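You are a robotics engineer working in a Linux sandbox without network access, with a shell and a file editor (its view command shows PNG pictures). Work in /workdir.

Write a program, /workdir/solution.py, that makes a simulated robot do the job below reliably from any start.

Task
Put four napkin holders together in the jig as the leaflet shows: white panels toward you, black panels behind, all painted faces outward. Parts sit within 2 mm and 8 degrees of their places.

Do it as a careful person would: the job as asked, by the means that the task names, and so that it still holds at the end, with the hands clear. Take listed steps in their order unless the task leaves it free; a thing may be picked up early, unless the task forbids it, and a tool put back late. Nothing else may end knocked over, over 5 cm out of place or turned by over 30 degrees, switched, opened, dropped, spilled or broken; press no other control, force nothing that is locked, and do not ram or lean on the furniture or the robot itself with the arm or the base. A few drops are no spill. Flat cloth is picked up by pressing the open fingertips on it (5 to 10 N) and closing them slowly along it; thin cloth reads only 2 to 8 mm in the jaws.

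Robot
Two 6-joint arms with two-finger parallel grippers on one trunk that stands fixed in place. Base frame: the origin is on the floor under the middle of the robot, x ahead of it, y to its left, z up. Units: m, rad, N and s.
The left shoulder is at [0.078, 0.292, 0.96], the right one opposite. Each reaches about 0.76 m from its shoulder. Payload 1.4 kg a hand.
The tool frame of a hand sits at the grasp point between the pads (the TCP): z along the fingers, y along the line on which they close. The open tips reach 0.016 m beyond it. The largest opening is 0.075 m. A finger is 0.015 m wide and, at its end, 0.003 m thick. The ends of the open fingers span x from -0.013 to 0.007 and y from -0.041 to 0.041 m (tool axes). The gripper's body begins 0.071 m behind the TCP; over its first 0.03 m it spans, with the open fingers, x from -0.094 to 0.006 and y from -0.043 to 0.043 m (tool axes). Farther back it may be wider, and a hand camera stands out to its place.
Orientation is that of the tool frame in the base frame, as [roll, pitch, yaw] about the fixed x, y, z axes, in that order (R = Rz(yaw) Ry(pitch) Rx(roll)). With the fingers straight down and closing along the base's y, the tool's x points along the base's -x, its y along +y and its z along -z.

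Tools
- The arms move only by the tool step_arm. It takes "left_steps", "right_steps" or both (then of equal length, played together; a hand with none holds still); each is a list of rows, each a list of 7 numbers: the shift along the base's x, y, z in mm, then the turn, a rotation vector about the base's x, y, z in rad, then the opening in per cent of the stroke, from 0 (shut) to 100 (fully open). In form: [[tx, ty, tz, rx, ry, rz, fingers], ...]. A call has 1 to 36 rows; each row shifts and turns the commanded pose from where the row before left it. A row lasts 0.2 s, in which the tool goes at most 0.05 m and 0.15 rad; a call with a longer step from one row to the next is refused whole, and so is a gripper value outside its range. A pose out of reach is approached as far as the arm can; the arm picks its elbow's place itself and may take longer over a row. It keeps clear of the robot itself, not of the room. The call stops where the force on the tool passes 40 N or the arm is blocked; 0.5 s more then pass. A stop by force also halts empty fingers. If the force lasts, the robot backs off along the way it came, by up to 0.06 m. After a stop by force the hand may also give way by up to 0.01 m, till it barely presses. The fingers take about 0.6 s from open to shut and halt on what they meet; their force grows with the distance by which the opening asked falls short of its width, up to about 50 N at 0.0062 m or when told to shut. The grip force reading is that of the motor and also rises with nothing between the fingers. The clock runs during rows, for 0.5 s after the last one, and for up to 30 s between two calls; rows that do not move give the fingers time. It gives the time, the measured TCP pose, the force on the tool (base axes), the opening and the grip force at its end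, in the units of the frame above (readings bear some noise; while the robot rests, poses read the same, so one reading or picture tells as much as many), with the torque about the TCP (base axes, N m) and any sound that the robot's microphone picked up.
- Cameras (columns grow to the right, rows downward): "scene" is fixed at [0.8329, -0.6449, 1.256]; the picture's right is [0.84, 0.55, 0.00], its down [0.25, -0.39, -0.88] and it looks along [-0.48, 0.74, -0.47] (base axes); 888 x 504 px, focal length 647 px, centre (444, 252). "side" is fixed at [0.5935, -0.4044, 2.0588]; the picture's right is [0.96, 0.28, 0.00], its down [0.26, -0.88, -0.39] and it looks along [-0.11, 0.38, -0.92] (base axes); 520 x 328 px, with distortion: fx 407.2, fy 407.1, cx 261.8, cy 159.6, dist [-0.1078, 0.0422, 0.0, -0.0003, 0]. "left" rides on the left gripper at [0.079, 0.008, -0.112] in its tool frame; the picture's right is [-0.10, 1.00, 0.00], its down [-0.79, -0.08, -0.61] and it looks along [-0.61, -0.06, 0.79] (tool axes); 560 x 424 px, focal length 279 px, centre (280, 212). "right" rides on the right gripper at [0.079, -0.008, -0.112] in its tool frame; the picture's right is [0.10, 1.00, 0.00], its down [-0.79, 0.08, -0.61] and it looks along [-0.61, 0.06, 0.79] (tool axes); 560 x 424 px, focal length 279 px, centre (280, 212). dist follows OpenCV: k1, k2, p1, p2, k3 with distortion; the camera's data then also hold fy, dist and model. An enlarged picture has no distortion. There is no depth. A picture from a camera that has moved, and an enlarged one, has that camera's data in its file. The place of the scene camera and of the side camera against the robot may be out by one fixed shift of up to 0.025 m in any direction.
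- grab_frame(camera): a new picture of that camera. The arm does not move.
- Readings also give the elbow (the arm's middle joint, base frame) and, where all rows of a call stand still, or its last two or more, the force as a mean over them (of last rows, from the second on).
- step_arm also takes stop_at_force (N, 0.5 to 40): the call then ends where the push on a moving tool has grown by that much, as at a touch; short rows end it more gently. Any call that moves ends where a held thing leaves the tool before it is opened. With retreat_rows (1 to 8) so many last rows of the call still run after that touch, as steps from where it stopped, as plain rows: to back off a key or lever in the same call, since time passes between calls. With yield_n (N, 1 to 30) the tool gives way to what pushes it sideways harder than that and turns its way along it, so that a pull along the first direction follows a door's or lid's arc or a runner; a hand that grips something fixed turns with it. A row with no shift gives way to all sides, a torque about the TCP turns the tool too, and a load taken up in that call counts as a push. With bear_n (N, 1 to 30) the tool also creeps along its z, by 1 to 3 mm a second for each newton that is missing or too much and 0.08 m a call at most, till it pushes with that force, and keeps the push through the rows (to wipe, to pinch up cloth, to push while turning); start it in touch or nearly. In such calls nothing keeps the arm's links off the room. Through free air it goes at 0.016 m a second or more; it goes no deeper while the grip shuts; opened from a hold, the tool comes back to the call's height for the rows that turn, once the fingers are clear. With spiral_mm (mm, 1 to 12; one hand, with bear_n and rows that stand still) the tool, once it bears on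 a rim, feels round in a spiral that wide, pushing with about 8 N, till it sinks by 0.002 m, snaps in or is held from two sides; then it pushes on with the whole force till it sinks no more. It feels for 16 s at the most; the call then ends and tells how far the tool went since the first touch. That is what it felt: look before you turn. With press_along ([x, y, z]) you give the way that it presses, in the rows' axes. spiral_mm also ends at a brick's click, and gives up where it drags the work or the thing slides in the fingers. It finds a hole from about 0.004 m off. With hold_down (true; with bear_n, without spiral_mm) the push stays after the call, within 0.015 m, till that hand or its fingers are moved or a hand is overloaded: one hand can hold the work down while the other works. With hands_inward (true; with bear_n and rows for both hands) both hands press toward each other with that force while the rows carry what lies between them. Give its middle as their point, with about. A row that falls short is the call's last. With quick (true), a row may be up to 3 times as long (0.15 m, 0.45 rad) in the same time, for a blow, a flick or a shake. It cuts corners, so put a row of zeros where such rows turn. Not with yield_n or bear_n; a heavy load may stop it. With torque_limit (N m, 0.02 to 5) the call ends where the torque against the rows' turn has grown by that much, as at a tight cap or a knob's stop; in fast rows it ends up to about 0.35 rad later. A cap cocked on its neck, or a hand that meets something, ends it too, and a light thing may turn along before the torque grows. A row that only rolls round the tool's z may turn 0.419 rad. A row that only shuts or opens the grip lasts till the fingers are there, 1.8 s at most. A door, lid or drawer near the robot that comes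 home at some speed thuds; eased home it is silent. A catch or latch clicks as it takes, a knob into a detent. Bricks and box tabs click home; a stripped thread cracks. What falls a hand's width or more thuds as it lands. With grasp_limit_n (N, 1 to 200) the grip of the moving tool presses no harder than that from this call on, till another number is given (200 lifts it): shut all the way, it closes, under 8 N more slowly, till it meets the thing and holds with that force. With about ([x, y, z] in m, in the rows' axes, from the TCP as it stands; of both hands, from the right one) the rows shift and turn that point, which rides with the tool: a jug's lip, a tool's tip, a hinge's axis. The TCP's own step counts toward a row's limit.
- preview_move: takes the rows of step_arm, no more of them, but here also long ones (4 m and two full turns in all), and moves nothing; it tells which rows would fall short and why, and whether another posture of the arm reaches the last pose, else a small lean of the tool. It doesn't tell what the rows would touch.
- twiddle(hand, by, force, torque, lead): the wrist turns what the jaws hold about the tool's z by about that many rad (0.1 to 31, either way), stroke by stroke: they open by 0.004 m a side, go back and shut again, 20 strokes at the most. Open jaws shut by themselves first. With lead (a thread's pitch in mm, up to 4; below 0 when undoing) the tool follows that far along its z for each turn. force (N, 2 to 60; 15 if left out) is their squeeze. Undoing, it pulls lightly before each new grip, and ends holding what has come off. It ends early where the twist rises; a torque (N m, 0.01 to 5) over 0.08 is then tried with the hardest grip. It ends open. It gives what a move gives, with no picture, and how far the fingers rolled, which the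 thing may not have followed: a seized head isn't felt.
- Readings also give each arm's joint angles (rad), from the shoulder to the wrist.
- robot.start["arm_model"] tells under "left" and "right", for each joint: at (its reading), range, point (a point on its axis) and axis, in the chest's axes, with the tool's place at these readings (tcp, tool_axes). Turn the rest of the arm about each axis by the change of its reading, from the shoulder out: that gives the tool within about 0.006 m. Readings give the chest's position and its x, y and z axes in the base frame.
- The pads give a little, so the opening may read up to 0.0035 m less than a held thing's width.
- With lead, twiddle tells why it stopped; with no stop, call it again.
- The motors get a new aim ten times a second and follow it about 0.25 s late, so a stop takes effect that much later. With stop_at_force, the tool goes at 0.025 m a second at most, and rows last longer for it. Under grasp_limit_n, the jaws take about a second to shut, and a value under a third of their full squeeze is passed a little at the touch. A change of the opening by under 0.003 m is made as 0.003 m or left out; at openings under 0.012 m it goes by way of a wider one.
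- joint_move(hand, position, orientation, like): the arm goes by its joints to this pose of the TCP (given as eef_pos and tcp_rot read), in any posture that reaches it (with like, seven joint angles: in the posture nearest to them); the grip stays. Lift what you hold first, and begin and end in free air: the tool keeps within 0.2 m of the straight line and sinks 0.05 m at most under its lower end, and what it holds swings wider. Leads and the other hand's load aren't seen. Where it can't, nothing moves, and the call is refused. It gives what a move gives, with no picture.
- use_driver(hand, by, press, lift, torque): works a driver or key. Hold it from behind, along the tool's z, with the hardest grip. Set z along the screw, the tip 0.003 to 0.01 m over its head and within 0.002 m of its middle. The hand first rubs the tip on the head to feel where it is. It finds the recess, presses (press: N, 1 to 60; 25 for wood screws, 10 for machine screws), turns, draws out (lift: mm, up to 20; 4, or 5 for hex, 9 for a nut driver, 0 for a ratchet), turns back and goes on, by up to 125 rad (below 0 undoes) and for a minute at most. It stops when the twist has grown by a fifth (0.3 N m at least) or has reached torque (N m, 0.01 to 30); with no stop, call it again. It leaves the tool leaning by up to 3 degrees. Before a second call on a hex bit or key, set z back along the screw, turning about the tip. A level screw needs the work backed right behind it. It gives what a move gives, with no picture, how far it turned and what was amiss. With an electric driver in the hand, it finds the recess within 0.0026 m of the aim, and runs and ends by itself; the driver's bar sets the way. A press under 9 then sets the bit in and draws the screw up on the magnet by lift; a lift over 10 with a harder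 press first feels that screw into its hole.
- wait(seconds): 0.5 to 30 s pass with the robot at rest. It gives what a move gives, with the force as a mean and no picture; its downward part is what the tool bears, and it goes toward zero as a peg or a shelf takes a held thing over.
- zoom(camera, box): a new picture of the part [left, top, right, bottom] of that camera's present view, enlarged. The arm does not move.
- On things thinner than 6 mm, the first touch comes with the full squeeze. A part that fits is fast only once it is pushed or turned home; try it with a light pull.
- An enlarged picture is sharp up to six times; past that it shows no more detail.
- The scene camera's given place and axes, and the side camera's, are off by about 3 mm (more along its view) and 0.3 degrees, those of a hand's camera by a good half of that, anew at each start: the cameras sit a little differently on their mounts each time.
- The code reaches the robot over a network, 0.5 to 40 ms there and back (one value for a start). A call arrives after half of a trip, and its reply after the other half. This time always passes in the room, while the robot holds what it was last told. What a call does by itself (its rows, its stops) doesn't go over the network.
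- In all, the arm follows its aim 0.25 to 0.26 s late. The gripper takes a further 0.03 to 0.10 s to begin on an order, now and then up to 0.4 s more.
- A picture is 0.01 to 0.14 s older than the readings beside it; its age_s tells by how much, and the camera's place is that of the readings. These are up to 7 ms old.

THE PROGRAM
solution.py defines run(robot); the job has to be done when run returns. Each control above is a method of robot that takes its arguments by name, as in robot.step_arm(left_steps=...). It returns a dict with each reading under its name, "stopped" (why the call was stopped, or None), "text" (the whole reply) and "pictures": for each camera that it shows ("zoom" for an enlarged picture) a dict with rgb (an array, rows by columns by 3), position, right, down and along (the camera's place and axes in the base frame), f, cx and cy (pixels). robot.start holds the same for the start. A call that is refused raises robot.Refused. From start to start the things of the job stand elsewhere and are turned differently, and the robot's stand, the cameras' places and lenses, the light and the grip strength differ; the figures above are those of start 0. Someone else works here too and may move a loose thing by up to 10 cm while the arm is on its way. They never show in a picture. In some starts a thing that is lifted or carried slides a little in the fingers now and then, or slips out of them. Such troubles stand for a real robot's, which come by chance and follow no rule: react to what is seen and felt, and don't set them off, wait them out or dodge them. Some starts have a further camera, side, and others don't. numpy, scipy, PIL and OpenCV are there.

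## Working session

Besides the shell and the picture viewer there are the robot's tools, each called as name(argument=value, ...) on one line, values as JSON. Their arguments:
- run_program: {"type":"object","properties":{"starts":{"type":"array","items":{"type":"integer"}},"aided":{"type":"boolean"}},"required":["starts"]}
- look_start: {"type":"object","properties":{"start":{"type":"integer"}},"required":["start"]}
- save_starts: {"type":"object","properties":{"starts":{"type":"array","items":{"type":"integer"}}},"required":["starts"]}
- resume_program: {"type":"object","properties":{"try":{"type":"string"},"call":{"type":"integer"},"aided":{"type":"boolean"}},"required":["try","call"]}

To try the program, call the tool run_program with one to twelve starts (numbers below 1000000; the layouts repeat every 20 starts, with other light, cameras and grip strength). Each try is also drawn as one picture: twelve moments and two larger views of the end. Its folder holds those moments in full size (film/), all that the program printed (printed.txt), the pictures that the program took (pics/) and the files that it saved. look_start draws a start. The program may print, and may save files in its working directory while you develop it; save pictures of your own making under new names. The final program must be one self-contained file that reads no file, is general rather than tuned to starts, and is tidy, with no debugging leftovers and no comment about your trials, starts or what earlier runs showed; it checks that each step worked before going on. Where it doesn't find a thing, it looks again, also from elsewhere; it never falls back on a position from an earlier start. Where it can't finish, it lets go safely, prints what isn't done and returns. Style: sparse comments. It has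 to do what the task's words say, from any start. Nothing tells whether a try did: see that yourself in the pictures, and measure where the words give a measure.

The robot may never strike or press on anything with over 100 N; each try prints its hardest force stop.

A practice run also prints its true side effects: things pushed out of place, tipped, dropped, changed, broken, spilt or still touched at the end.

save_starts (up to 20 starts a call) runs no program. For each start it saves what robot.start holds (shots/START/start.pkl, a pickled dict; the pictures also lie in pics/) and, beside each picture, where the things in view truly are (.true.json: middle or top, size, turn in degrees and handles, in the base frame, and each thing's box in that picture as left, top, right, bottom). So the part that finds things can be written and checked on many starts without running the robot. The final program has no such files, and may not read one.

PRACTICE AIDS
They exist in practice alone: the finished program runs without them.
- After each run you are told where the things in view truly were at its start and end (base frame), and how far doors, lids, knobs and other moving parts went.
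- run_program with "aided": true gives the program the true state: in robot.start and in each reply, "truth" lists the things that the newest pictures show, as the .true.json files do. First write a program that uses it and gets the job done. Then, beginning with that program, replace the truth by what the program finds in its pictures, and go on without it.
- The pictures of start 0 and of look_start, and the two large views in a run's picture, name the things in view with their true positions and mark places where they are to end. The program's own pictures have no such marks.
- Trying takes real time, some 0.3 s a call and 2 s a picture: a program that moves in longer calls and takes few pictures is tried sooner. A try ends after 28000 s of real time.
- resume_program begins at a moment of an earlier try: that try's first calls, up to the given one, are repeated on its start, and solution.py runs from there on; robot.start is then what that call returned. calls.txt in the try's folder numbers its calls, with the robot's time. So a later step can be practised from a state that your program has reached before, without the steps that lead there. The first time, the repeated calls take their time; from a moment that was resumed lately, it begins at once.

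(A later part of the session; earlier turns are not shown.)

```bash
cd /workdir && cat parts/g_job.py
```

```text
# ---------------------------------------------------------------- the job

LEAN, PLAY = 1.7 * DEG, spread(0.5, (3, 0.5, 0.5))


def squared(part, grasp):
    """A grasp as the closed jaws make it: on the part's middle plane and square to it."""
    axis = np.eye(3)[abs(grasp[:3, 1]).argmax()]
    middle = (part.solids[0].low + part.solids[0].high) / 2
    closing = grasp[:3, 1] * np.sign(grasp[:3, 1] @ axis)
    return nudged(grasp, np.r_[axis * (middle - grasp[:3, 3]), np.cross(closing, axis)])


def sits(part, place):
    limits = np.repeat([MM, DEG], 3) * ((2.5, 2.5, 2, 12, 2, 2) if place.pocket else (1.8, 1.8, 1.4, 1.8, 1.4, 1.6))
    return any(np.all(abs(gap(T, part.T)) < limits) for T in place.variants())


def lean(place):
    return abs(gap(place.T, place.part.T)[3])


class Job:
    def __init__(self, robot):
        self.cell = Cell(robot)
        self.plan = Planner(self.cell)
        rows = [[Place(f"{row} {side}", "base", shift(x, y, 0.0175))
                 for side, x in (("left", -0.064), ("right", 0.064))]
                for row, y in (("back", 0.046), ("front", -0.046))]
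        slots = [("black", shift(y=0.02) @ HALF_TURN), ("white", shift(y=-0.02))]
        # The leaflet's order: all bases, then row by row from the back, black before white.
        self.steps = [rows[0] + rows[1]] + [[Place(pocket.name, kind, T, pocket) for pocket in row]
                                            for row in rows for kind, T in slots]
        self.places = [place for step in self.steps for place in step]
        self.walls = [place for place in self.places if place.pocket]
        self.fumbles, self.doubt = 0, False

    # -- taking

    def sight(self, arm, part, needed=False):
        """Find a part again from close by. Unless that is needed, it may be hidden."""
        view = arm.shoot(arm.frame(carry(part.T, part.corners), 190))
        priors = [spread((0.5, 0.3, 0.2), (1, 0.2, 0.3))] if part.racked else [spread(2, 3), spread(6, 7)]
        seen = self.cell.refit(part, [view], priors)
        if seen is False or needed and not seen:
            self.cell.lose(part)
        return view

    def arrive(self, arm, part, tool, opening):
        """Go to a tool pose near a part, and tell whether the part lies as expected."""
        planned = part.T
        arm.other.park()
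        arm.grip(opening)
        arm.travel(arm.joints(tool))
        if not arm.locate().placed and part.racked:
            raise Setback("the rack is not to be made out")
        self.cell.ground(part, self.sight(arm, part, needed=part.top[2, 2] > 0.8))
        return amiss(planned, part.T) < 5 * MM

    def clasp(self, arm, part, width):
        arm.grip(0)
        if not max(width - 0.0045, 1.2 * MM) < arm.opening < width + 0.003:
            arm.grip(arm.opening + 0.009)
            raise Setback(f"the {arm.side} hand did not get the {part.kind} part")
        arm.load, arm.width, arm.grasp = part, width, squared(part, inv(part.T) @ arm.tool)
        part.racked = False
        self.cell.sync()

    def pick(self, arm, part, grip):
        lift, bodies = rise(part.kind), self.plan.surroundings(part)
        for opening in np.minimum(grip.opening + np.array([0.009, 0.004, 0]), STROKE):
            if np.isfinite(effort(arm, part.T @ grip.poses, opening, lift, bodies, stretch=True)[0]):
                break
        by_faces = grip.width < 0.01

        def tool(back):
            return approach(part, grip, back)[0]

        def look():
            return arm.locate() if by_faces else self.sight(arm, part)

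        as_planned = self.arrive(arm, part, tool(0.06 if leans(part, grip) else lift), opening)
        if not as_planned and np.isinf(effort(arm, part.T @ grip.poses, opening, lift, bodies, 1, stretch=True)[0]):
            return
        arm.steer(lambda: tool(0.04 if by_faces else 0.016), look, 2 * MM)
        arm.steer(lambda: tool(0), look, 1.5 * MM, 3, pace=5 * MM, stop_at_force=28)
        if amiss(arm.tool, tool(0)) > 5.5 * MM or not by_faces and (arm.tool - tool(0))[2, 3] > 2.8 * MM:
            arm.balk(arm.joints(tool(0)))
        log("   GRIP err", gap(tool(0), arm.tool) * U)
        self.clasp(arm, part, grip.width)
        start = arm.tool
        arm.move(shift(z=0.024 if by_faces else 0.018) @ start, pace=4 * MM)
        arm.move(shift(z=lift) @ start)

    def drag(self, part):
        """Slide a part over the table with the shut fingertips, at its side or on its face."""
        way = self.plan.coaxing(part)
        if way is None:
            self.cell.seek_leaflet()
            self.plan.failures += 1
            raise Setback(f"a {part.kind} part lies out of reach")
        arm, touch, slide, pushes, end = way
        grip = inv(part.T) @ touch
        self.plan.tried.append(carry(touch, [0, 0, 0.016]))
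        log("   STROKE", arm.side, "push" if pushes else "draw", six(touch), slide / MM, "to", six(end))

        def look():
            self.cell.ground(part, self.sight(arm, part))

        as_planned = self.arrive(arm, part, shift(z=0.03) @ touch, 0)
        bodies = self.plan.surroundings(part)
        if not as_planned and np.isinf(effort(arm, part.T @ grip[None], 0, 0.03, bodies, 1.5, stretch=True)[0]):
            return
        for height in (0.012, 0.001) if pushes else (0.003,):
            arm.steer(lambda: shift(z=height) @ part.T @ grip, look, 1.8 * MM, stop_at_force=28)
        way = [arm.tool]
        if not pushes:
            tip = inv(part.top) @ part.T @ grip @ shift(z=0.016)
            hooks = -tip[2, 2] < math.cos(UPRIGHT) - 0.01
            way.append(shift(z=(part.T @ grip - arm.tool)[2, 3] - (0.011 if hooks else 0.005)) @ arm.tool)
            outward = part.top[:3, 1] * np.sign(tip[1, 3])
            way.append(shift(*outward * hooks * (0.012 if self.plan.yields(part, outward) else 0.0065)) @ way[-1])
        way.append(shift(*slide) @ way[-1])
        arm.follow(way + [shift(z=0.015) @ way[-1]], 4 * MM, stop_at_force=28)
        # Opening the jaws sheds a base whose slot has wedged on the fingertips.
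        if not pushes and arm.room(arm.q[None], bodies, 0.024)[0] > 0:
            arm.grip(0.024)
        arm.move(shift(z=0.03) @ arm.tool)
        arm.grip(0 if pushes else 0.024)
        part.T = end
        self.cell.forget(part)
        self.plan.failures += 0.5

    # -- holding

    def gauge(self, arm, views):
        """Correct the held part's pose in the hand from pictures."""
        slides = [spread((2, 0.5, 2), (0.6, 2, 0.6), arm.tool), spread((8, 3, 8), (3, 10, 3), arm.tool)]
        pads = arm.tool @ shift(z=0.01)
        swivels = pads @ rot("y", np.array([22, -22, 44, -44, 66, -66, 88, -88]) * DEG) @ inv(pads) @ arm.load.T
        if not self.cell.refit(arm.load, views, slides, swivels):
            raise Setback(f"the {arm.load.kind} part is not to be made out in the hand")
        arm.grasp = inv(arm.load.T) @ arm.tool

    @staticmethod
    def release(arm):
        start, arm.load = arm.tool, None
        arm.grip(arm.width + 0.009)
        arm.move(shift(z=0.045) @ start, pace=8 * MM)

    def lay_down(self, arm, tool):
        part = arm.load
        arm.other.park()
        arm.travel(arm.joints(shift(z=0.045) @ tool))
        arm.locate()
        arm.steer(lambda: tool, arm.locate, 1.5 * MM, 3, pace=6 * MM, stop_at_force=20)
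        self.release(arm)
        part.T = shift(z=2 * part.half[2] - part.top[2, 3]) @ part.level()

    def discard(self, arm):
        part = arm.load
        self.lay_down(arm, self.plan.dumping(arm))
        self.cell.forget(part)

    def hand_over(self, giver, places):
        taker, part = giver.other, giver.load
        q, grip = self.plan.meeting(giver, places)
        taker.park()
        giver.travel(q)
        giver.locate()
        taker.grip(grip.width + 0.023)

        def tool(back):
            return part.T @ grip.poses[0] @ shift(z=-back)

        # The taker sees the part edge on as it closes in, so it has a look at the face beforehand.
        face = part.T @ FACES[part.kind][0]
        towards = (tool(0.05) @ taker.mount - face)[:3, 3]
        towards /= norm(towards)
        normal = face[:3, 2] * np.sign(face[:3, 2] @ (towards + [0, 0, 1]))
        facing = towards + 0.8 * normal + [0, 0, 0.4]
        taker.face([face[:3, 3] + 0.006 * normal], span=(0.17, 0.24), facing=facing)
        self.gauge(giver, [taker.shoot(taker.frame(carry(part.T, part.corners), 190))])
        taker.travel(taker.joints(tool(0.05)))
        taker.steer(lambda: tool(0.035), None, 3 * MM)
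        try:
            taker.steer(lambda: tool(0), None, 2 * MM, 3, pace=6 * MM, stop_at_force=20)
            self.clasp(taker, part, grip.width)
        except Setback:
            taker.move(tool(0.05), pace=8 * MM)
            raise
        giver.load = None
        giver.grip(giver.width + 0.021)
        giver.move(giver.tool @ shift(z=-0.05), pace=8 * MM)

    # -- setting in

    def lay_in(self, arm, home, look):
        """Dip one corner of a base into its pocket, then lay it flat against the end wall and the side wall in turn."""
        corners = CORNERS * [0.05, 0.025, 0] - [0, 0, 0.0055]
        pivots = shift(*corners.T)
        edges = home @ pivots @ rot("x", -7 * DEG * CORNERS[:, 1]) @ inv(pivots)
        dips = edges @ pivots @ rot("y", 3.5 * DEG * CORNERS[:, 0]) @ inv(pivots)
        cost = effort(arm, shift(z=0.006) @ dips @ arm.grasp, 0.05, 0.01, self.plan.surroundings(), slack=1)
        k = np.argmin(cost + random.uniform(0, 0.2, 4))
        dip, edge = dips[k], edges[k]

        def tool(T, along, across, up=1.2):
            return shift(*(home[:3, :3] @ (CORNERS[k] * [along, across, 0]) + [0, 0, up]) * MM) @ T @ arm.grasp

        def heights():
            return (carry(arm.load.T, corners) - carry(home, corners))[:, 2]

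        arm.steer(lambda: tool(dip, -3, -3, 7), look, 3 * MM, 2)
        for _ in range(3):
            arm.move(tool(dip, -3, -3), pace=2.5 * MM)
            look()
            if heights()[k] < 2.5 * MM:
                break
        # It hovers meanwhile: pressed down, it would not slide, and pressed sideways, it would not sink.
        arm.follow([arm.tool, tool(dip, 4, -3), tool(edge, 3.5, -3), tool(edge, 0, -2), tool(edge, 0, 4),
                    tool(home, 0, 3.5), tool(home, 0, 0, 0), tool(home, 0, 0, -3)], 2 * MM)
        look()
        return heights().max() < 2.4 * MM

    @staticmethod
    def slot_in(arm, place, look):
        """Lower a panel's tabs into their slots; where they land beside them, lift, correct and lower again."""
        def tool(up):
            return shift(z=up) @ place.T @ arm.grasp

        def height():
            return carry(inv(place.T) @ arm.load.T, [[-0.03, 0, 0], [0.03, 0, 0]])[:, 2].max()

        arm.steer(lambda: tool(0.008), look, 1.6 * MM, 3)
        way = [arm.tool]
        for _ in range(6):
            step = damped(gap(arm.load.T, place.T)) * [1, 1, 0, 1, 1, 1]
            above = nudged(way[-1], step) if len(way) > 1 else nudged(arm.tool, step)
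            depth = 0.011 if len(way) > 1 else (arm.load.T - place.T)[2, 3] + 0.0025
            arm.follow(way + [above, shift(z=-depth) @ above], 1.8 * MM)
            look()
            log("   LAND", gap(place.T, arm.load.T) * U)
            if (arm.load.T - place.T)[2, 3] > 7.5 * MM:
                return False
            if (arm.load.T - place.T)[2, 3] < 3 * MM:
                for _ in range(2):
                    if height() > 1 * MM:
                        arm.move(shift(z=-0.002) @ tool(0), pace=1 * MM)
                        look()
                return height() < 3.5 * MM
            way = [arm.tool, shift(z=0.011) @ arm.tool]
        return False

    def insert(self, arm, place):
        cell, part, helper = self.cell, arm.load, arm.other
        way = np.argmin(self.plan.placing(arm, part, held(arm), place, slack=1))

        def tool(height):
            return shift(z=height) @ place.variants()[way] @ arm.grasp

        helper.park()
        arm.travel(arm.joints(tool(rise(part.kind))))
        arm.locate()
        around = carry(place.T, grid((-0.06, 0.06), (-0.03, 0.03), (-0.005, 0.02)).T)
        if place.pocket:
            arm.move(tool(0.03))
            helper.face(carry(place.T, grid((-0.04, 0, 0.04), 0, 0.004).T), span=(0.16, 0.24),
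                        facing=(0, -0.82, 0.57), bodies=arm.bodies(arm.joints(tool(0))))

        def second_view():
            points = np.vstack([around, carry(part.T, part.corners)])
            return [helper.locate(helper.frame(points))] if place.pocket else []

        def look():
            views = [arm.locate(arm.frame(around, 260))] + second_view()
            if not any(view.placed for view in views):
                raise Setback("the jig is not to be made out")
            if place.pocket:
                cell.refit(place.pocket.part, views, [spread((0.3, 0.3, 0.02), (0.02, 0.02, 0.3))])
            self.gauge(arm, views)
            log("   LOOK err", gap(place.variants()[way], part.T) * U)
            return views

        for _ in range(4):
            self.verify(look())
            if not np.isfinite(self.plan.placing(arm, part, held(arm), place, slack=1.5)[way, 0]):
                raise Setback(f"the {part.kind} part lies badly in the hand")
            arm.steer(lambda: tool(0.014), look, 4 * MM)
            if self.slot_in(arm, place, look) if place.pocket else self.lay_in(arm, place.variants()[way], look):
                break
            arm.move(shift(z=0.016) @ arm.tool, pace=5 * MM)
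        else:
            raise Setback(f"the {part.kind} part does not go in")
        self.release(arm)
        cell.wait(1.5)
        views = [arm.locate(arm.frame(around, 260))] + second_view()
        if not cell.refit(part, views, [PLAY if place.pocket else spread(1, 1.5), spread(5, 6)]):
            cell.lose(part)
        log("   FINAL err", gap(place.variants()[way], part.T) * U)
        if not sits(part, place):
            raise Setback(f"the {part.kind} part does not sit")
        if not place.pocket:
            part.T = part.T @ HALF_TURN if way else part.T
            part.T = nudged(place.T, gap(place.T, part.T) * [1, 1, 0, 0, 0, 1])
        place.part, part.seat, self.plan.failures = part, place, 0
        arm.barred, helper.barred, self.plan.tried = [], [], []
        self.verify(views, place)
        self.steady(place)

    # -- keeping the panels up

    def overlook(self):
        """Pictures of the holders from both sides."""
        views = []
        for arm in self.cell.nearest_arms(np.zeros(3))[::-1]:
            arm.other.park()
            with contextlib.suppress(Setback):
                arm.face([[0, 0, 0.1]], span=(0.2, 0.28), facing=(-0.45 if arm.side == "left" else 0.45, -0.45, 0.77))
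                views.append(arm.locate(arm.frame(grid((-0.13, 0.13), (-0.09, 0.09), (0, 0.09)).T)))
        if not any(view.placed for view in views):
            raise Setback("the holders are not to be made out")
        return views

    def upset(self, views, *known):
        """The places whose panels, by these pictures, do not stand as they should."""
        views = [view for view in views if view.placed]
        for place in self.walls[::-1]:
            if place.part and views and place not in known:
                before = place.part.T
                seen = self.cell.refit(place.part, views, [PLAY])
                log("   VERIFY", place.kind, place.name, seen, gap(place.T, place.part.T) * U)
                if seen is False or not sits(place.part, place):
                    place.part.T = before
                    yield place

    def verify(self, views, *known):
        """Check on the standing panels in passing. A glimpse can only raise a doubt."""
        for place in self.upset(views, *known):
            place.alarms += 1
            if place.alarms <= 2:
                self.doubt = True
                raise Setback(f"the {place.name} {place.kind} panel seems to have left its place")

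    def inspect(self):
        """Look the holders over, and open the places whose panels have left them."""
        for place in self.upset(self.overlook()):
            self.cell.forget(place.part)
            place.part = None
        self.doubt = False

    def right(self, place):
        """The slots leave a panel room to lean; taking hold of it from above sets it upright."""
        place.rightings += 1
        arm, tool = self.plan.righting(place)
        raised = shift(z=0.045) @ tool
        if arm.room(arm.joints(np.array([tool, raised])), arm.other.bodies()).min() < TRANSIT:
            arm.other.park()
        arm.grip(0.021)
        arm.travel(arm.joints(raised))
        arm.steer(lambda: raised, arm.locate, 2 * MM)
        arm.steer(lambda: shift(z=0.002) @ tool, arm.locate, 1.5 * MM, 2, pace=6 * MM, stop_at_force=20)
        arm.grip(0)
        arm.width, place.part.T = 0.003, place.T
        arm.move(shift(z=-0.002) @ arm.tool)
        self.release(arm)
        self.cell.wait(1.5)
        self.verify([arm.locate(arm.frame(carry(place.T, grid((-0.06, 0.06), (-0.045, 0.045), (0, 0.04)).T), 260))])

    def steady(self, touched=None):
        """Set upright the panels that lean, the worst first; True if there was none."""
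        for count in itertools.count():
            leaning = [place for place in self.walls if place.part and place.rightings < 12
                       and lean(place) > LEAN * (0.85 if place is touched else 1)]
            if not leaning:
                return count == 0
            touched = max(leaning, key=lean)
            self.right(touched)

    # -- the whole

    def deliver(self, arm):
        """Set the held part in; where this grip is unfit or has failed twice, change it."""
        part, plan = arm.load, self.plan
        places = plan.open_places(part, self.due(part.kind))
        if not places or self.fumbles >= 5:
            return self.discard(arm)
        if arm.width > 0.01:
            with contextlib.suppress(Setback):
                self.gauge(arm, [arm.shoot(arm.frame(carry(part.T, part.corners)))])
        costs = [plan.placing(arm, part, held(arm), place, slack=1).min() for place in places]
        log("HOLD", arm.side, six(arm.grasp), np.array(costs))
        if np.isfinite(costs).any() and self.fumbles != 2:
            return self.insert(arm, places[np.argmin(costs)])
        if part.kind == "base" and arm.grasp[2, 2] < 0:
            return self.lay_down(arm, plan.resting_spot(arm, [pocket for pocket in self.steps[0] if not pocket.part]))
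        return self.hand_over(arm, places)

    def choose(self, places):
        """Pick up the most fitting part for one of these places, or make one fit to be picked up."""
        cell, plan, kind, options = self.cell, self.plan, places[0].kind, []
        for part in cell.loose(kind):
            way = plan.fetch(part, places)
            # A tight grip has to do for a part that leans, or that will not be drawn away from the trunk.
            if not way and (part.top[2, 2] < 0.8 or plan.failures > 1 and plan.distance(part) < NEAR):
                way = plan.fetch(part, places, slack=1) or plan.fetch(part, places, slack=2.5)
            if not way and part.racked:
                continue
            cost = way[1].cost[0] if way else 5 * REGRIP + random.uniform(0, 1 + 10 * plan.failures)
            cost -= 6 * REGRIP * any(plan.covers(part, place) for place in places) + 3 * REGRIP * (not part.racked)
            # Far black panels go first, while the hand can lean over the jig; near white ones while places are many.
            options.append((cost + {"base": 0, "black": -2000, "white": 100}[kind] * part.T[1, 3], part, way))
        if not options:
            cell.seek_leaflet()
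            raise Setback(f"the {kind} parts are out of reach")
        _, part, way = min(options, key=lambda option: option[0])
        log("CHOOSE", kind, six(part.T), [round(o[0], 1) for o in options], way and (way[0].side, six(way[1].poses[0]), way[1].cost))
        try:
            if way:
                self.pick(way[0], part, way[1])
            else:
                self.drag(part)
        except Setback:
            # It may have been nudged or misjudged, so it is looked for afresh.
            if part in cell.loose() and not part.racked:
                cell.forget(part)
            raise

    def withdraw(self):
        """Let go of what has tumbled in the jaws, and lift the hands that are down among things."""
        for arm in self.cell.arms:
            if not arm.load and not arm.asked and arm.opening > 1.5 * MM:
                arm.grip(0.03)
            if arm.room(arm.q[None], self.cell.scene(), cargo=arm.cargo)[0] < TRANSIT:
                arm.move(shift(z=0.045) @ arm.tool, pace=8 * MM)

    def due(self, kind=None):
        """The open places of the first step that is not held up by a stray part of another kind."""
        steps = [[place for place in step if not place.part and kind in (None, place.kind)] for step in self.steps]
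        for places in filter(None, steps):
            strays = [part for part in self.cell.loose() if part.kind != places[0].kind]
            if not places[0].pocket or not any(self.plan.covers(part, place) for part in strays for place in places):
                return places
        return next(filter(None, steps), [])

    def recover(self):
        """Find the missing parts. A panel that turns out to stand in its place stays there."""
        places = [place for place in self.places if not place.part]
        try:
            self.cell.search(RACKS + [(place.kind, place.T) for place in places])
        except Setback:
            self.plan.failures += 2
            raise
        for place in places:
            for part in self.cell.loose(place.kind):
                if place.pocket and sits(part, place):
                    place.part, part.seat = part, place

    def advance(self):
        """Do what comes next; True once all is done and checked."""
        holder = next((arm for arm in self.cell.arms if arm.load), None)
        if self.doubt:
            self.inspect()
        elif self.cell.missing():
            self.recover()
        elif holder:
            self.deliver(holder)
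        elif self.due():
            self.choose(self.due())
        else:
            self.inspect()
            return not self.due() and self.steady()
        return False

    def work(self):
        for _ in range(250):
            try:
                if self.plan.failures:
                    self.withdraw()
                if self.advance():
                    return
                self.fumbles = 0
            except (Setback, self.cell.robot.Refused) as reason:
                log("SETBACK", reason)
                self.plan.failures += 1
                self.fumbles += 1
                if self.plan.failures > 16:
                    raise
        raise Setback("the work makes no headway")

    def leave(self):
        """Lay down whatever is still held, and take the hands clear."""
        for arm in sorted(self.cell.arms, key=lambda arm: arm.load is not None) * 2:
            with contextlib.suppress(Setback, self.cell.robot.Refused):
                self.withdraw()
                if arm.load:
                    self.discard(arm)
                arm.park()


def run(robot):
    job = Job(robot)
    try:
        job.cell.survey()
        job.work()
    except Exception as reason:
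        print(f"Stopped: {reason}.")
    if job.cell.rig:
        job.leave()
    undone = [f"{place.name} {place.kind}" for place in job.places if not place.part or lean(place) > 1.5 * LEAN]
    print(f"Not done: {', '.join(undone)}." if undone else "The four napkin holders are put together.")
```

```bash
cd /workdir && cat dev/t_route.py; cat dev/mockall.sh
```

```text
exec(open('dev/lib.py').read())
def log(*a): pass
job=checkpoint('runs/057_start385/k0141.pkl'); cell=job.cell; plan=job.plan; arm=cell.arms[0]
print('room',arm.room(arm.q[None],cell.obstacles(arm),cargo=arm.cargo)/MM,[round(arm.room(arm.joints(shift(z=z)@arm.tool)[None],cell.obstacles(arm),cargo=arm.cargo)[0]/MM,1) for z in (.02,.04,.06,.1,.15)])
tool=plan.resting_spot(arm,[p for p in job.steps[0] if not p.part]); goal=arm.joints(shift(z=.045)@tool); print(six(tool),arm.room(goal[None],cell.obstacles(arm),cargo=arm.cargo)/MM)
t=time.time(); print([None if w is None else len(w) for w in (arm.route(goal) for _ in range(12))],time.time()-t)
#!/bin/bash
# dev/mockall.sh first last
cd /workdir; m=$(( ($1+$2)/2 ))
(OMP_NUM_THREADS=1 python3 dev/mock.py $(seq $1 $m) > tmp/m1.txt 2>&1 & OMP_NUM_THREADS=1 python3 dev/mock.py $(seq $((m+1)) $2) > tmp/m2.txt 2>&1; wait)
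cat tmp/m1.txt tmp/m2.txt | grep -E "^[0-9]+ |Error" | cut -c1-${3:-220}
```

```bash
cd /workdir && cat dev/lib.py | head -40 && time python3 dev/t_route.py
```

```text
import glob, json, pickle, sys, time, os
for f in sorted(glob.glob('/workdir/parts/*.py')): exec(open(f).read())
from PIL import Image
np.set_printoptions(precision=2, suppress=True, linewidth=170)
U = np.repeat([1000, 1 / DEG], 3)
def six(T): return gap(np.eye(4), T) * U
def picture(path):
    p = json.load(open(path[:-4] + '.json')); p['rgb'] = np.array(Image.open(path).convert('RGB')); return p
class Fake:
    def __init__(s, start): s.start = pickle.load(open(f'/workdir/shots/{start}/start.pkl', 'rb'))
class Loader(pickle.Unpickler):
    def persistent_load(self, k): return None if k == "robot" else globals()[k]
def _noview(d):
    v = View.__new__(View); v.__dict__.update(d); v.covers = []; v.rgb = np.zeros((v.size[1], v.size[0], 3), np.float32); return v
def checkpoint(path): return Loader(open(path, 'rb')).load()[0]
def replay(cell, arm, path, locate=True):
    v = View(picture(path)); q = inverse(inv(arm.root) @ v.stated @ inv(inv(arm.reading0) @ arm.lens.stated)); cell.rig.moved(arm, q - arm.q); arm.q = q
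    cell.shoot = lambda *a: v; cell.sync()
    return arm.locate() if locate else arm.place_view(v)
def prepare(cell, start):
    s = Fake(start % 20).start
    for arm in cell.arms: arm.reading0 = pose(s[arm.side + '_eef_pos'], Rotation.from_euler('xyz', s[arm.side + '_tcp_rot']).as_rotvec())
@functools.cache
def pic_index(run):
    fs = sorted(glob.glob(f'{run}/pics/*.json')); fs = [f for f in fs if 'true' not in f]
    js = [json.load(open(f)) for f in fs]
    return fs, np.array([[*j['position'], *j['along'], *j['right'], j['f'] / 1e3, j['cx'] / 1e3, j['cy'] / 1e3] for j in js])
def load_fit(run, n):
    views, covers, body, T, scene, prior, share, count = Loader(open(f'{run}/f{n:04d}.pkl', 'rb')).load()
    fs, keys = pic_index(run)
    for v, c in zip(views, covers):
        v.covers = c; d = abs(keys - np.r_[v.stated[:3, 3], v.stated[:3, 2], v.stated[:3, 0], v.f / 1e3, (v.centre + .5) / 1e3]).max(1)
        if d.min() < 3e-4: v.file = fs[d.argmin()]; v.rgb = View(picture(v.file[:-5] + '.png')).rgb
        else: print('no picture', v.name, d.min())
    return views, body, T, scene, prior, share, count
def wire(view, bodies, scene):
    im = np.clip(view.rgb[..., ::-1], 0, 255).astype(np.uint8).copy()
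    for b, col in zip(bodies, [(0, 255, 255), (0, 0, 255), (255, 255, 0), (255, 0, 255)] * 9):
        p, _ = outline(view, b, 4)
        if len(p):
room [2.1] [np.float64(-8.2), np.float64(-8.2), np.float64(-8.2), np.float64(20.0), np.float64(20.0)]
[-253.6   188.56   17.33  156.03  -89.62    0.19] [20.]
[None, 2, 2, 3, None, 2, None, None, None, 3, 2, None] 9.511662721633911
real	0m10.576s
user	0m11.736s
sys	0m0.128s
```

```bash
cd /workdir && cat parts/f_plan.py
```

```text
# ---------------------------------------------------------------- choosing grips

HALF_TURN = rot("z", math.pi)
REGRIP = 20.0
UPRIGHT = 20 * DEG
STRIDE, GYRATIONS = 4 * MM, (30 * MM, 60 * MM)
NEAR, FAR = 0.2, 0.7


class Grips:
    """Tool poses in a part's frame, the width that they hold, and what speaks against each."""

    def __init__(self, poses, width, cost):
        self.poses, self.width, self.cost = poses, width, cost + np.zeros(len(poses))
        self.opening = min(width + 0.011, STROKE)

    def where(self, chosen):
        return Grips(self.poses[chosen], self.width, self.cost[chosen])

    def best(self, extra, count):
        """The cheapest few, once this is added to their cost."""
        total = self.cost + extra
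        return Grips(self.poses, self.width, total).where(np.argsort(total)[:min(count, np.isfinite(total).sum())])


def edge_grips(top, width, depth, places):
    """Across a lying part whose upper face has the frame top, with the fingertips this deep."""
    along, tilt, cant, veer, flip = grid(np.array(places) * MM, np.arange(-58.5, 59, 6.5) * DEG,
                                         np.array([0, 9, -9]) * DEG, np.array([0, 8, -8]) * DEG, [0, math.pi])
    height = -depth + 6.3 * MM * abs(np.sin(tilt)) - 0.44 * width * abs(np.sin(cant))
    poses = shift(along, 0, height) @ rot("z", veer) @ rot("x", cant) @ rot("z", flip) @ rot("y", math.pi + tilt)
    outmost = abs(along) + width / 2 * abs(veer)
    cost = tilt ** 2 + 20 * abs(along) + 8 * abs(cant) + 10 * abs(veer) + 500 * np.maximum(outmost - 0.042, 0)
    fits = (outmost < 0.047) & ((veer == 0) | (abs(tilt) > 0.7) & (abs(along) > 0.03))
    return Grips(top @ poses @ shift(z=-0.016), width, cost).where(fits)


def face_grips():
    """On the faces of a panel, from all round its rim."""
    rim = np.array([(x, z) for x in (-38, -26, -13, 0, 13, 26, 38) for z in (11, 57)]
                   + [(x, z) for x in (-38, 38) for z in (26, 42)]
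                   + [(x, z) for x in (-49, -45, 45, 49) for z in (52, 58)]) * MM
    spot, tilt, flip = grid(range(len(rim)), np.arange(-180, 180, 7.5) * DEG, [0, math.pi])
    x, z = rim[spot.astype(int)].T
    poses = shift(x, 0, z) @ rot("y", math.pi + tilt) @ rot("z", flip)
    tips, roots = (abs(carry(poses, [[0, 0, depth]])[:, 0] - [0, 0, 0.0344]) for depth in (0.016, -0.024))
    fits = (tips[:, 0] < 0.044) & (tips[:, 2] < 0.028) & ((roots[:, 0] > 0.05) | (roots[:, 2] > 0.0344))
    return Grips(poses, 0.003, 0.5 * tilt ** 2 + 15 * abs(x) + 5000 * np.maximum(abs(x) - 0.04, 0)).where(fits)


GRIPS = {"base": [edge_grips(top, 0.05, 0.0047, [0, 4, -4, 15, -15, 28, -28, 36, -36, 42, -42, 46, -46])
                  for top in FACES["base"]],
         "white": [face_grips()] + [edge_grips(top, 0.069, 0.0027, [0, 6, -6]) for top in FACES["white"]]}
GRIPS["black"] = GRIPS["white"]


class Place:
    """Where a part belongs: a pocket of the jig, or a pair of slots in the base that lies in a pocket."""

    def __init__(self, name, kind, T, pocket=None):
        self.name, self.kind, self.local, self.pocket = name, kind, T, pocket
        self.part, self.rightings, self.alarms = None, 0, 0

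    @property
    def T(self):
        if self.pocket is None:
            return self.local
        return (self.pocket.part.T if self.pocket.part else self.pocket.local) @ self.local

    def variants(self):
        return [self.T, self.T @ HALF_TURN] if self.kind == "base" else [self.T]


def rise(kind):
    """How far a part is lifted before it travels."""
    return 0.045 if kind == "base" else 0.095


def leans(part, grips):
    return grips.width < 0.01 and part.top[2, 2] > 0.1


def approach(part, grips, back):
    """Tool poses this far back from grips: the jaws come from above, but slide along the faces of a part that leans."""
    tools = part.T @ grips.poses
    return tools @ shift(z=-back) if leans(part, grips) else shift(z=back) @ tools


def held(arm):
    return Grips(arm.grasp[None], arm.width, 0)


def effort(arm, tools, opening, lift, bodies, slack=0, stretch=False):
    """Cost of working at each tool pose and rising from it; infinite where the arm cannot. Slack trims the margins."""
    q = arm.joints(shift(z=np.array([0, 0.15, 0.5, 1]) * lift)[:, None] @ tools)
    margin = leeway(q, stretch).min(0) + 0.05 * slack
    able = np.flatnonzero(margin > 0)
    for level in q:
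        if len(able):
            able = able[arm.room(level[able], bodies, opening) > -(0.4 + 1.5 * slack) * MM]
    cost = np.full(len(tools), np.inf)
    # The robot's own guard halts a hand that comes close to the trunk.
    hand = carry(arm.root @ forward(q[0, able])[-1], hand_skin(opening)[0])
    cramped = 25 * MM - clearance(hand, 0, [Body(TRUNK, arm.cell.chest)], 25 * MM)
    cost[able] = np.where(cramped < 18 * MM, 30000 * cramped ** 2, np.inf)
    cost[able] += 0.15 / (margin[able] + 0.05) + 8 * stretch * np.maximum(0.6 - q[0, able, 2], 0)
    return cost


def blindness(arm, tools, cost, part, bodies):
    """These costs of tool poses at a lying part, raised where other things hide the part from the hand's camera."""
    able = np.flatnonzero(np.isfinite(cost))
    marks = carry(part.top, grid((-1, 0, 1), (-1, 1), 0).T * part.half)
    eyes = (shift(z=0.02) @ tools[able] @ arm.mount)[:, None, :3, 3]
    lines = np.linspace(marks, eyes, 24, axis=2)[:, :, 2:-4].reshape(-1, 18, 3)
    hidden = clearance(lines, 3 * MM, bodies, 1 * MM).reshape(-1, len(marks)) < 0
    return cost + np.bincount(able, 30 * hidden.mean(1) ** 2, len(cost))


def snags(tools, opening, cost, bodies):
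    """These costs of tool poses, raised where fingertips that stray a little would land on something."""
    able, points = np.flatnonzero(np.isfinite(cost)), hand_skin(opening)[0]
    tips = carry(tools[able], points[points[:, 2] > 5 * MM])
    strays = np.hstack([tips + corner * [2 * MM, 2 * MM, 0] for corner in CORNERS])
    return cost + np.bincount(able, 10 * (clearance(strays, 0, bodies) < -1 * MM), len(cost))


def apart(holding, grips):
    """The room that each grip leaves to a hand that holds the part, also on its way in."""
    first = Body(finger_solids(min(holding.width + 0.021, STROKE)) + PALM, shift(z=1) @ holding.poses[0])
    points, margins = hand_skin(min(grips.width + 0.023, STROKE))
    tools = shift(z=1) @ grips.poses
    return np.min([clearance(carry(tools @ shift(z=-back), points), margins + 4 * MM, [first])
                   for back in (0, 0.02, 0.045)], axis=0)


def relief(points, bodies):
    """How high the bodies stand at these points, as seen from far above."""
    view = View(dict(rgb=np.zeros((1, 1, 3)), f=100, cx=0.5, cy=0.5, position=(0, 0, 100),
                     right=(1, 0, 0), down=(0, -1, 0), along=(0, 0, -1)))
    return 100 - view.cast(points[..., :2] * [1, -1], bodies)[0]


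def track(part, spot, way, gyration):
    """Level poses of a part's top, stride by stride, as it slides and turns before a fingertip that goes this way."""
    poses = [part.level() @ inv(part.T) @ part.top]
    inward = way @ poses[0][:3, :3]
    for stride in range(50):
        normal = poses[-1][:3, :3] @ inward
        lever = np.cross(spot + stride * STRIDE * way - poses[-1][:3, 3], normal)[2]
        if abs(lever) > abs(inward[[1, 0, 2]]) @ part.half:
            break
        turn = STRIDE * (normal @ way) / (gyration ** 2 + lever ** 2)
        poses.append(nudged(poses[-1], turn * np.r_[gyration ** 2 * normal, 0, 0, lever]))
    return np.array(poses)


def shoves(part):
    """Spots on a part's upright sides, each with the way into it and tool poses from which shut fingertips push."""
    count, middle = 30000, part.top @ shift(z=-part.half[2])
    limits = (-math.pi, 0, -math.pi, 0), (math.pi, 1.1, math.pi, 7 * MM)
    heading, tilt, roll, depth = random.uniform(*limits, (count, 4)).T
    tools = rot("z", heading) @ rot("y", math.pi - tilt) @ rot("z", roll)
    ends = carry(tools, np.vstack([solid.corners for solid in finger_solids(0)[::3]]))
    for side in np.vstack([np.eye(3), -np.eye(3)]):
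        way = -middle[:3, :3] @ side * [1, 1, 0]
        if norm(way) < 0.7:
            continue
        way /= norm(way)
        front = ends[np.arange(count), (ends @ (way - [0, 0, 1.4])).argmax(1)]
        flanks = ends - front[:, None]
        overhang = (flanks @ way / np.maximum(flanks[..., 2], 3 * MM)).max(1)
        starts = -front - np.outer(5 * MM + overhang * (depth + part.half[2]), way) - np.outer(depth, [0, 0, 1])
        along = np.eye(3)[abs(np.cross(way, [0, 0, 1]) @ middle[:3, :3]).argmax()]
        for aside in (0, 0.35, -0.35, 0.7, -0.7):
            spot = carry(middle, (side + aside * along) * part.half)
            cost = tilt ** 2 + 25 * overhang ** 2 + 3 * abs(aside) + 1000 * (7 * MM - depth)
            yield Grips(shift(*(spot + starts).T) @ tools, 0, cost).where(overhang < 1.2), spot, [way]


class Planner:
    def __init__(self, cell):
        self.cell, self.failures, self.tried = cell, 0, []

    def surroundings(self, *without):
        return self.cell.scene(*without) + [self.cell.trunk()]

    def picking(self, arm, part, grips, slack=0):
        lift, bodies = rise(part.kind), self.surroundings(part)
        cost = effort(arm, part.T @ grips.poses, grips.opening, lift, bodies, slack, stretch=grips.width > 0.01)
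        for back in (0.03, 0.06) if leans(part, grips) else ():
            cost += effort(arm, approach(part, grips, back), grips.opening, 0, bodies, slack)
        if grips.width < 0.01:
            return cost
        tools = part.T @ grips.poses
        return blindness(arm, tools, snags(tools, grips.opening, cost, bodies), part, bodies)

    @functools.cache
    def setter(self, place):
        """The arm that is most at ease over a panel's place. Only this one leaves the other room to watch."""
        poses = GRIPS[place.kind][0].poses
        tools = place.T @ poses[poses[:, 2, 2] < -0.85]
        return max(self.cell.arms, key=lambda arm: leeway(arm.joints(shift(z=rise(place.kind)) @ tools)).max())

    def placing(self, arm, part, grips, place, slack=0):
        """Cost of setting a part in its place with each grip, for each way round."""
        cost = np.full((len(place.variants()), len(grips.poses)), np.inf)
        if place.pocket and not part.seat and arm is not self.setter(place):
            return cost
        steady = ((abs(grips.poses[:, 0, 3]) < 0.031 + 0.005 * slack) & (grips.poses[:, 2, 2] < -0.6 + 0.06 * slack)
                  & (abs(grips.poses[:, 1, 1]) > 0.9))
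        bodies = self.surroundings(part)
        for row, T in zip(cost, place.variants()):
            row[steady] = effort(arm, T @ grips.poses[steady], grips.opening - 0.003, rise(part.kind), bodies, slack)
        return cost

    def setters(self, arm, part, place, count):
        """The best grips with which this arm can set a part in its place."""
        grips = GRIPS[part.kind][0]
        return grips.best(self.placing(arm, part, grips, place).min(0), count)

    def righting(self, place):
        """The arm and the tool pose for taking hold of a panel in its place, near where a hand is now."""
        options = []
        for arm in self.cell.arms:
            grips = GRIPS[place.kind][0]
            cost = grips.cost + self.placing(arm, place.part, grips, place, slack=1)[0]
            for k in np.flatnonzero(np.isfinite(cost)):
                tool = place.T @ grips.poses[k]
                options.append((cost[k] + 30 * amiss(arm.tool, shift(z=0.045) @ tool), arm, tool))
        if not options:
            raise Setback(f"the {place.name} {place.kind} panel leans out of reach")
        return min(options, key=lambda option: option[0])[1:]

    @staticmethod
    def covers(part, place):
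        """Whether a loose part is in the way of a place."""
        column = np.vstack([carry(shift(z=z) @ place.T, SKINS[place.kind]) for z in (0, 0.006, 0.012)])
        return clearance(column[None], 0, [part])[0] < 3 * MM

    def open_places(self, part, places):
        others = [other for other in self.cell.loose() if other is not part]
        return [place for place in places if not any(self.covers(other, place) for other in others)]

    def onward(self, arm, part, grips, places):
        """Cost of getting a part from each grip of this arm into one of the places."""
        if part.kind == "base" and grips.poses[0, 2, 2] < 0:
            cost = np.full(len(grips.poses), REGRIP)
        else:
            own = any(len(self.setters(arm, part, place, 1).poses) for place in places)
            cost = np.full(len(grips.poses), (2 if own else 3) * REGRIP)
            for place in places:
                final = self.setters(arm.other, part, place, 6)
                for k in range(len(final.poses)):
                    spare = apart(final.where([k]), grips)
                    cost = np.minimum(cost, np.where(spare > 3 * MM, REGRIP + final.cost[k] - 100 * spare + 2, np.inf))
        for place in self.open_places(part, places):
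            cost = np.minimum(cost, self.placing(arm, part, grips, place).min(0))
        return cost

    def fetch(self, part, places, slack=0):
        """The cheapest way to pick a part up, as an arm and a grip, or None."""
        options = []
        for arm, grips in itertools.product(self.cell.arms, GRIPS[part.kind]):
            grips = grips.best(self.picking(arm, part, grips, slack), 400)
            if len(grips.poses):
                whim = random.uniform(0, 1.5 * self.failures + 1e-9, len(grips.poses))
                options.append((arm, grips.best(self.onward(arm, part, grips, places) + whim, 1)))
        return min(options, key=lambda option: option[1].cost[0], default=None)

    def resting_spot(self, arm, pockets):
        """A tool pose that lays the held base on free table, whence it can be taken to a pocket."""
        part, bodies = arm.load, self.surroundings()
        x, y, yaw = grid(np.arange(-0.42, 0.43, 0.03), np.arange(-0.16, 0.17, 0.025), np.arange(0, 360, 15) * DEG)
        spots = shift(x, y, 0.0055) @ rot("z", yaw)
        rim = carry(spots, part.skin * [1, 1, 0] + [0, 0, 0.004])
        spots = spots[(rim[..., 1].min(1) > TABLE_EDGE) & (clearance(rim, 0, bodies) > 9 * MM)]
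        closing = arm.grasp[:3, 1] * np.sign(arm.grasp[1, 1])
        grasp = rot("x", -math.atan2(closing[2], closing[1])) @ arm.grasp
        points, margins = hand_skin(0.061)
        # Where the hand would meet the table first, the base goes down with its far end leading.
        grasps = rot("y", np.arange(-12, 13, 2) * DEG) @ grasp
        lowest = np.minimum((carry(grasps, points)[..., 2] - margins).min(1), carry(grasps, arm.cargo)[..., 2].min(1))
        grasp = shift(z=-0.005 - lowest.max()) @ grasps[lowest.argmax()]
        cost = effort(arm, spots @ grasp, 0.061, 0.045, bodies)
        spots, cost = spots[np.isfinite(cost)], cost[np.isfinite(cost)]
        onward = 3 * REGRIP + 100 * norm(spots[:, :2, 3] - (self.cell.rig.floor() @ shift(0.4))[:2, 3], axis=1)
        for taker, pocket in itertools.product(self.cell.arms, pockets):
            grips = self.setters(taker, part, pocket, 4)
            for grip, extra in zip(grips.poses, grips.cost):
                onward = np.minimum(onward, effort(taker, spots @ grip, grips.opening + 0.008, 0.045, bodies) + extra)
        if not len(spots):
            raise Setback("no free spot to lay a base on")
        return spots[np.argmin(cost + onward)] @ grasp

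    def meeting(self, giver, places):
        """Where the giver should hold its part out, and the grip with which the other hand takes it."""
        taker, part, bodies = giver.other, giver.load, self.surroundings()
        grips = GRIPS[part.kind][0]
        spare = apart(held(giver), grips)
        grips = grips.best(np.where(spare > 0, -100 * spare, np.inf), 600)
        grips = grips.best(self.onward(taker, part, grips, places), 600)
        ways = shift(z=np.array([0, -0.05]))
        for count in (30, 60, 60, 150, 600):
            chosen = grips.where(grips.cost < grips.cost[:1] + REGRIP / 2) if count < 600 else grips
            chosen = chosen.best(random.uniform(0, count / 100, len(chosen.cost)), count)
            spots = random.uniform((0.28, -0.2, 0.88), (0.52, 0.2, 1.05), (20000, 3))
            poses = shift(*carry(self.cell.rig.floor(), spots).T)
            poses[:, :3, :3] = Rotation.random(len(poses), random).as_matrix()
            poses = poses[poses[:, 1, 3] > TABLE_EDGE + 0.05]
            q = giver.joints(poses @ giver.grasp @ ways[:, None])
            keep = np.flatnonzero(leeway(q).min(0) > 0.15)[:60000 // count]
            poses, own, q = poses[keep], leeway(q[:, keep]).min(0), q[0, keep]
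            reach = taker.joints(poses[:, None] @ chosen.poses @ ways[:, None, None])
            other = leeway(reach).min(0)
            cost = (0.3 / own + abs(q - giver.q) @ LEVERS + 6 * poses[:, 2, 3])[:, None] + chosen.cost
            cost = np.where(other > 0.1, cost + 0.3 / np.maximum(other, 0.1), np.inf)
            cheapest = np.argsort(cost, axis=None)[:min(150, np.isfinite(cost).sum())]
            for i, k in zip(*np.unravel_index(cheapest, cost.shape)):
                if (giver.room(q[i, None], bodies, cargo=giver.cargo)[0] > TRANSIT
                        and taker.room(reach[:, i, k], bodies + giver.bodies(q[i])[1:]).min() > 1.5 * TRANSIT):
                    return q[i], chosen.where([k])
        raise Setback("the hands find no way to meet")

    def dumping(self, arm):
        """A tool pose that brings the held part down onto free table, as flat as may be."""
        x, y, heading, tilt, roll = random.uniform((-0.4, -0.15, -3.2, 0, -3.2), (0.4, 0.15, 3.2, 1, 3.2), (4000, 5)).T
        tools = shift(x, y) @ rot("z", heading) @ rot("y", math.pi - tilt) @ rot("z", roll)
        tools[:, 2, 3] = 2 * MM - carry(tools, arm.cargo)[..., 2].min(1)
        cargo, bodies = carry(tools, arm.cargo), self.surroundings()
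        free = (clearance(cargo * [1, 1, 0] + [0, 0, 0.01], 0, bodies) > 9 * MM) & (cargo[..., 1].min(1) > TABLE_EDGE)
        cost = effort(arm, tools[free], arm.width + 0.009, 0.045, bodies) + 100 * cargo[free, :, 2].max(1)
        if not np.isfinite(cost).any():
            raise Setback("no free spot to lay a part on")
        return tools[free][np.argmin(cost)]

    def yields(self, part, way):
        """Whether a lying part is free to slide a little this way."""
        points = carry(part.top, part.underside * [1, 1, 0.5]) + 6 * MM * way
        return clearance(points[None], 0, self.cell.scene(part))[0] > 0

    def draws(self, part):
        """Tool poses from which the shut fingertips can draw a lying part along by its face.

        Upright fingertips hold by friction. Slanted ones slide, so they start beside a slot and hook a corner into it.
        """
        count = 100000
        hook = (random.uniform(size=count) < 0.95) & (part.kind == "base")
        heading, roll = random.uniform(-math.pi, math.pi, (2, count))
        tilt = np.where(hook, random.uniform(0.5, 1.1, count), random.uniform(-UPRIGHT, UPRIGHT, count))
        tools = rot("z", heading) @ rot("y", math.pi - tilt) @ rot("z", roll * hook)
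        tips = carry(tools, grid((-0.0055, 0.0055), (-0.003, 0.003), (0.016, 0.01)).T)
        weight = np.exp((tips[..., 2].min(1, keepdims=True) - tips[..., 2]) / (0.2 * MM))
        lowest = np.einsum("nk,nkc->nc", weight / weight.sum(1, keepdims=True), tips)
        flanks = tips - lowest[:, None]
        blunt = (abs(flanks[..., :2]) * [0.25, 0.4] - flanks[..., 2:]).max((1, 2)) > 0.1 * MM
        spots = random.uniform(-1, 1, (count, 3)) * (part.half - 10 * MM) * [1, 1, 0]
        spots[hook] = np.sign(spots[hook]) * [0.028, 0.015, 0]
        tools[:, :3, 3] = spots - lowest
        under = carry(part.top, part.underside)
        gaps = np.minimum(clearance(under[:, None], 0, self.surroundings(part)), under[:, 2] - under[:, 2].min())
        borne = part.underside[gaps < 2.5 * MM, None, :2] + grid((-MM, MM), (-MM, MM)).T
        sides = ConvexHull(borne.reshape(-1, 2)).equations
        overhang = np.maximum((spots[:, :2] @ sides[:, :2].T + sides[:, 2]).max(1) + 3 * MM, 0)
        free = np.where(spots[:, 1] > 0, self.yields(part, part.top[:3, 1]), self.yields(part, -part.top[:3, 1]))
        cost = tilt ** 2 + 20 * norm(spots, axis=1) + 600 * overhang + 40 * (hook & ~free)
        return Grips(shift(z=0.002) @ part.top @ tools, 0, cost).where(~(hook & blunt))

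    def slides(self, part, spot, way, gyration):
        """The poses in which a part comes to rest along its track, up to shortly before anything blocks it."""
        levels, thickness, tops = track(part, spot, way, gyration), 2 * part.half[2], []
        grounds = carry(levels @ inv(levels[0]) @ part.top, part.underside)
        grounds[..., 2] = relief(grounds, self.cell.scene(part))
        for level, ground in zip(levels, grounds):
            blocked = tops and carry(inv(tops[-1]), ground)[:, 2].max() > 2.4 * MM - thickness
            if blocked or level[1, 3] < TABLE_EDGE + 0.025 or abs(level[0, 3]) > TABLE_END:
                break
            planes = ConvexHull(np.vstack([ground, [*level[:2, 3], -1]]) - level[:3, 3]).equations
            planes = planes[planes[:, 2] > 0.1]
            *normal, offset = planes[np.argmax(planes[:, 3] / planes[:, 2])]
            tops.append(nudged(level, np.r_[0, 0, (thickness - offset) / normal[2], np.cross([0, 0, 1], normal)]))
        return [top @ inv(part.top) @ part.T for top in tops[:-2]]

    def distance(self, part):
        """How far a lying part's nearest slot is from the nearest shoulder."""
        slots = carry(inv(self.cell.rig.floor()) @ part.top, grid((-0.028, 0.028), (-0.02, 0.02), 0).T)
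        return min(norm((slots - arm.root[:3, 3])[:, :2], axis=1).min() for arm in self.cell.arms)

    def prospect(self, part, T):
        """What it would cost to go on with a part that lay at T."""
        start, grips = part.T, GRIPS[part.kind][0]
        part.T = T
        ease = np.sort(np.concatenate([grips.cost + self.picking(arm, part, grips) for arm in self.cell.arms]))
        distance = self.distance(part)
        stranded = 100 * distance + 200 * (distance > FAR or not part.on_table) + 5000 * max(distance - FAR, 0)
        cost = min(ease[12] + 800 * (1 - part.top[2, 2]), stranded)
        part.T = start
        return cost

    def coaxing(self, part):
        """How to slide a part towards where it can be gripped.

        Gives the arm, the tool's first pose, its shift, whether it pushes at a side, and where the part should end.
        """
        bodies, now, best, most = self.surroundings(part), self.prospect(part, part.T), None, -np.inf
        # A propped part skids aside when pushed uphill, and fingertips on its face hold only for a short way.
        strokes = [(tools, spot, ways, True, np.clip(0.75 + 2.5 * part.top[:3, 2] @ ways[0], 0.1, 0.75))
                   for tools, spot, ways in shoves(part)]
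        if part.top[2, 2] > 0.8:
            ways, level = rot("z", np.arange(18) * 20 * DEG)[:, :3, 0], part.top[2, 2] > math.cos(5 * DEG)
            strokes.append((self.draws(part), part.top[:3, 3], ways, False, 0.9 if level else 0.25))
        strokes.sort(key=lambda stroke: -stroke[-1])
        for (tools, spot, ways, pushes, chance), arm in itertools.product(strokes, self.cell.arms):
            if chance * now <= most:
                continue
            tips = carry(tools.poses, [[0, 0, 0.016]])[:, 0]
            repeats = sum(norm(tips - tip, axis=1) < 0.01 for tip in self.tried)
            tools = tools.best(np.where(leeway(arm.joints(tools.poses), stretch=True) > 0, 80 * repeats, np.inf), 2000)
            cost = effort(arm, tools.poses, 0, 0.03, bodies + [part] * pushes, stretch=True)
            cost += 400 * np.maximum(0.55 - arm.joints(tools.poses)[:, 2], 0)
            tools = tools.best(blindness(arm, tools.poses, cost, part, bodies), 60)
            for way in ways if len(tools.poses) else ():
                able = tools
                # How much a pushed part turns depends on where it bears, so both extremes count.
                tracks = [self.slides(part, spot, way, gyration) for gyration in GYRATIONS[:1 + pushes]]
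                for stride, ends in enumerate(zip(*tracks)):
                    slide = (stride + 2) * STRIDE * way
                    q = arm.joints(shift(*slide) @ able.poses)
                    able = able.where((leeway(q, stretch=True) > 0) & (arm.room(q, bodies, 0) > -0.4 * MM))
                    gain = chance * now - 0.5 * able.cost.min(initial=np.inf) - 20 * norm(slide)
                    if gain <= most or not pushes and ends[0][2, 3] > part.T[2, 3] + 2 * MM:
                        break
                    if stride in ((7, 12, 18, 25, 35, 47) if part.on_table and not pushes else (4, 7, 10, 14, 19)):
                        for end in ends:
                            gain -= chance * self.prospect(part, end) / len(ends) if gain > most else 0
                        if gain > most:
                            best, most = (arm, able.poses[0], slide, pushes, ends[-1]), gain
        return best
```

```bash
cd /workdir && cp parts/d_arm.py tmp/d_arm_060.py && for v in "(0.12, 0.3, 0.6, 0.06, 0.2, 0.12)" "(0.06,)" "(0.12,)" "(0.2,)" "(0.3,)"; do sed -i "s/for scatter in (.*):/for scatter in $v:/" parts/d_arm.py; echo $v; python3 dev/t_route.py | tail -1; done; cp tmp/d_arm_060.py parts/d_arm.py
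```

```text
(0.12, 0.3, 0.6, 0.06, 0.2, 0.12)
[3, 2, 3, None, 2, 3, 2, 3, 2, 3, 2, 2] 11.9970862865448
(0.06,)
[None, None, 3, None, 4, None, None, None, None, None, None, None] 3.5989937782287598
(0.12,)
[None, None, 2, None, None, 3, None, None, None, 3, None, None] 3.0799574851989746
(0.2,)
[None, None, 2, None, None, None, 3, None, None, 2, None, None] 3.1257336139678955
(0.3,)
[None, None, 2, None, None, 2, None, None, None, 2, None, None] 3.434408187866211
```

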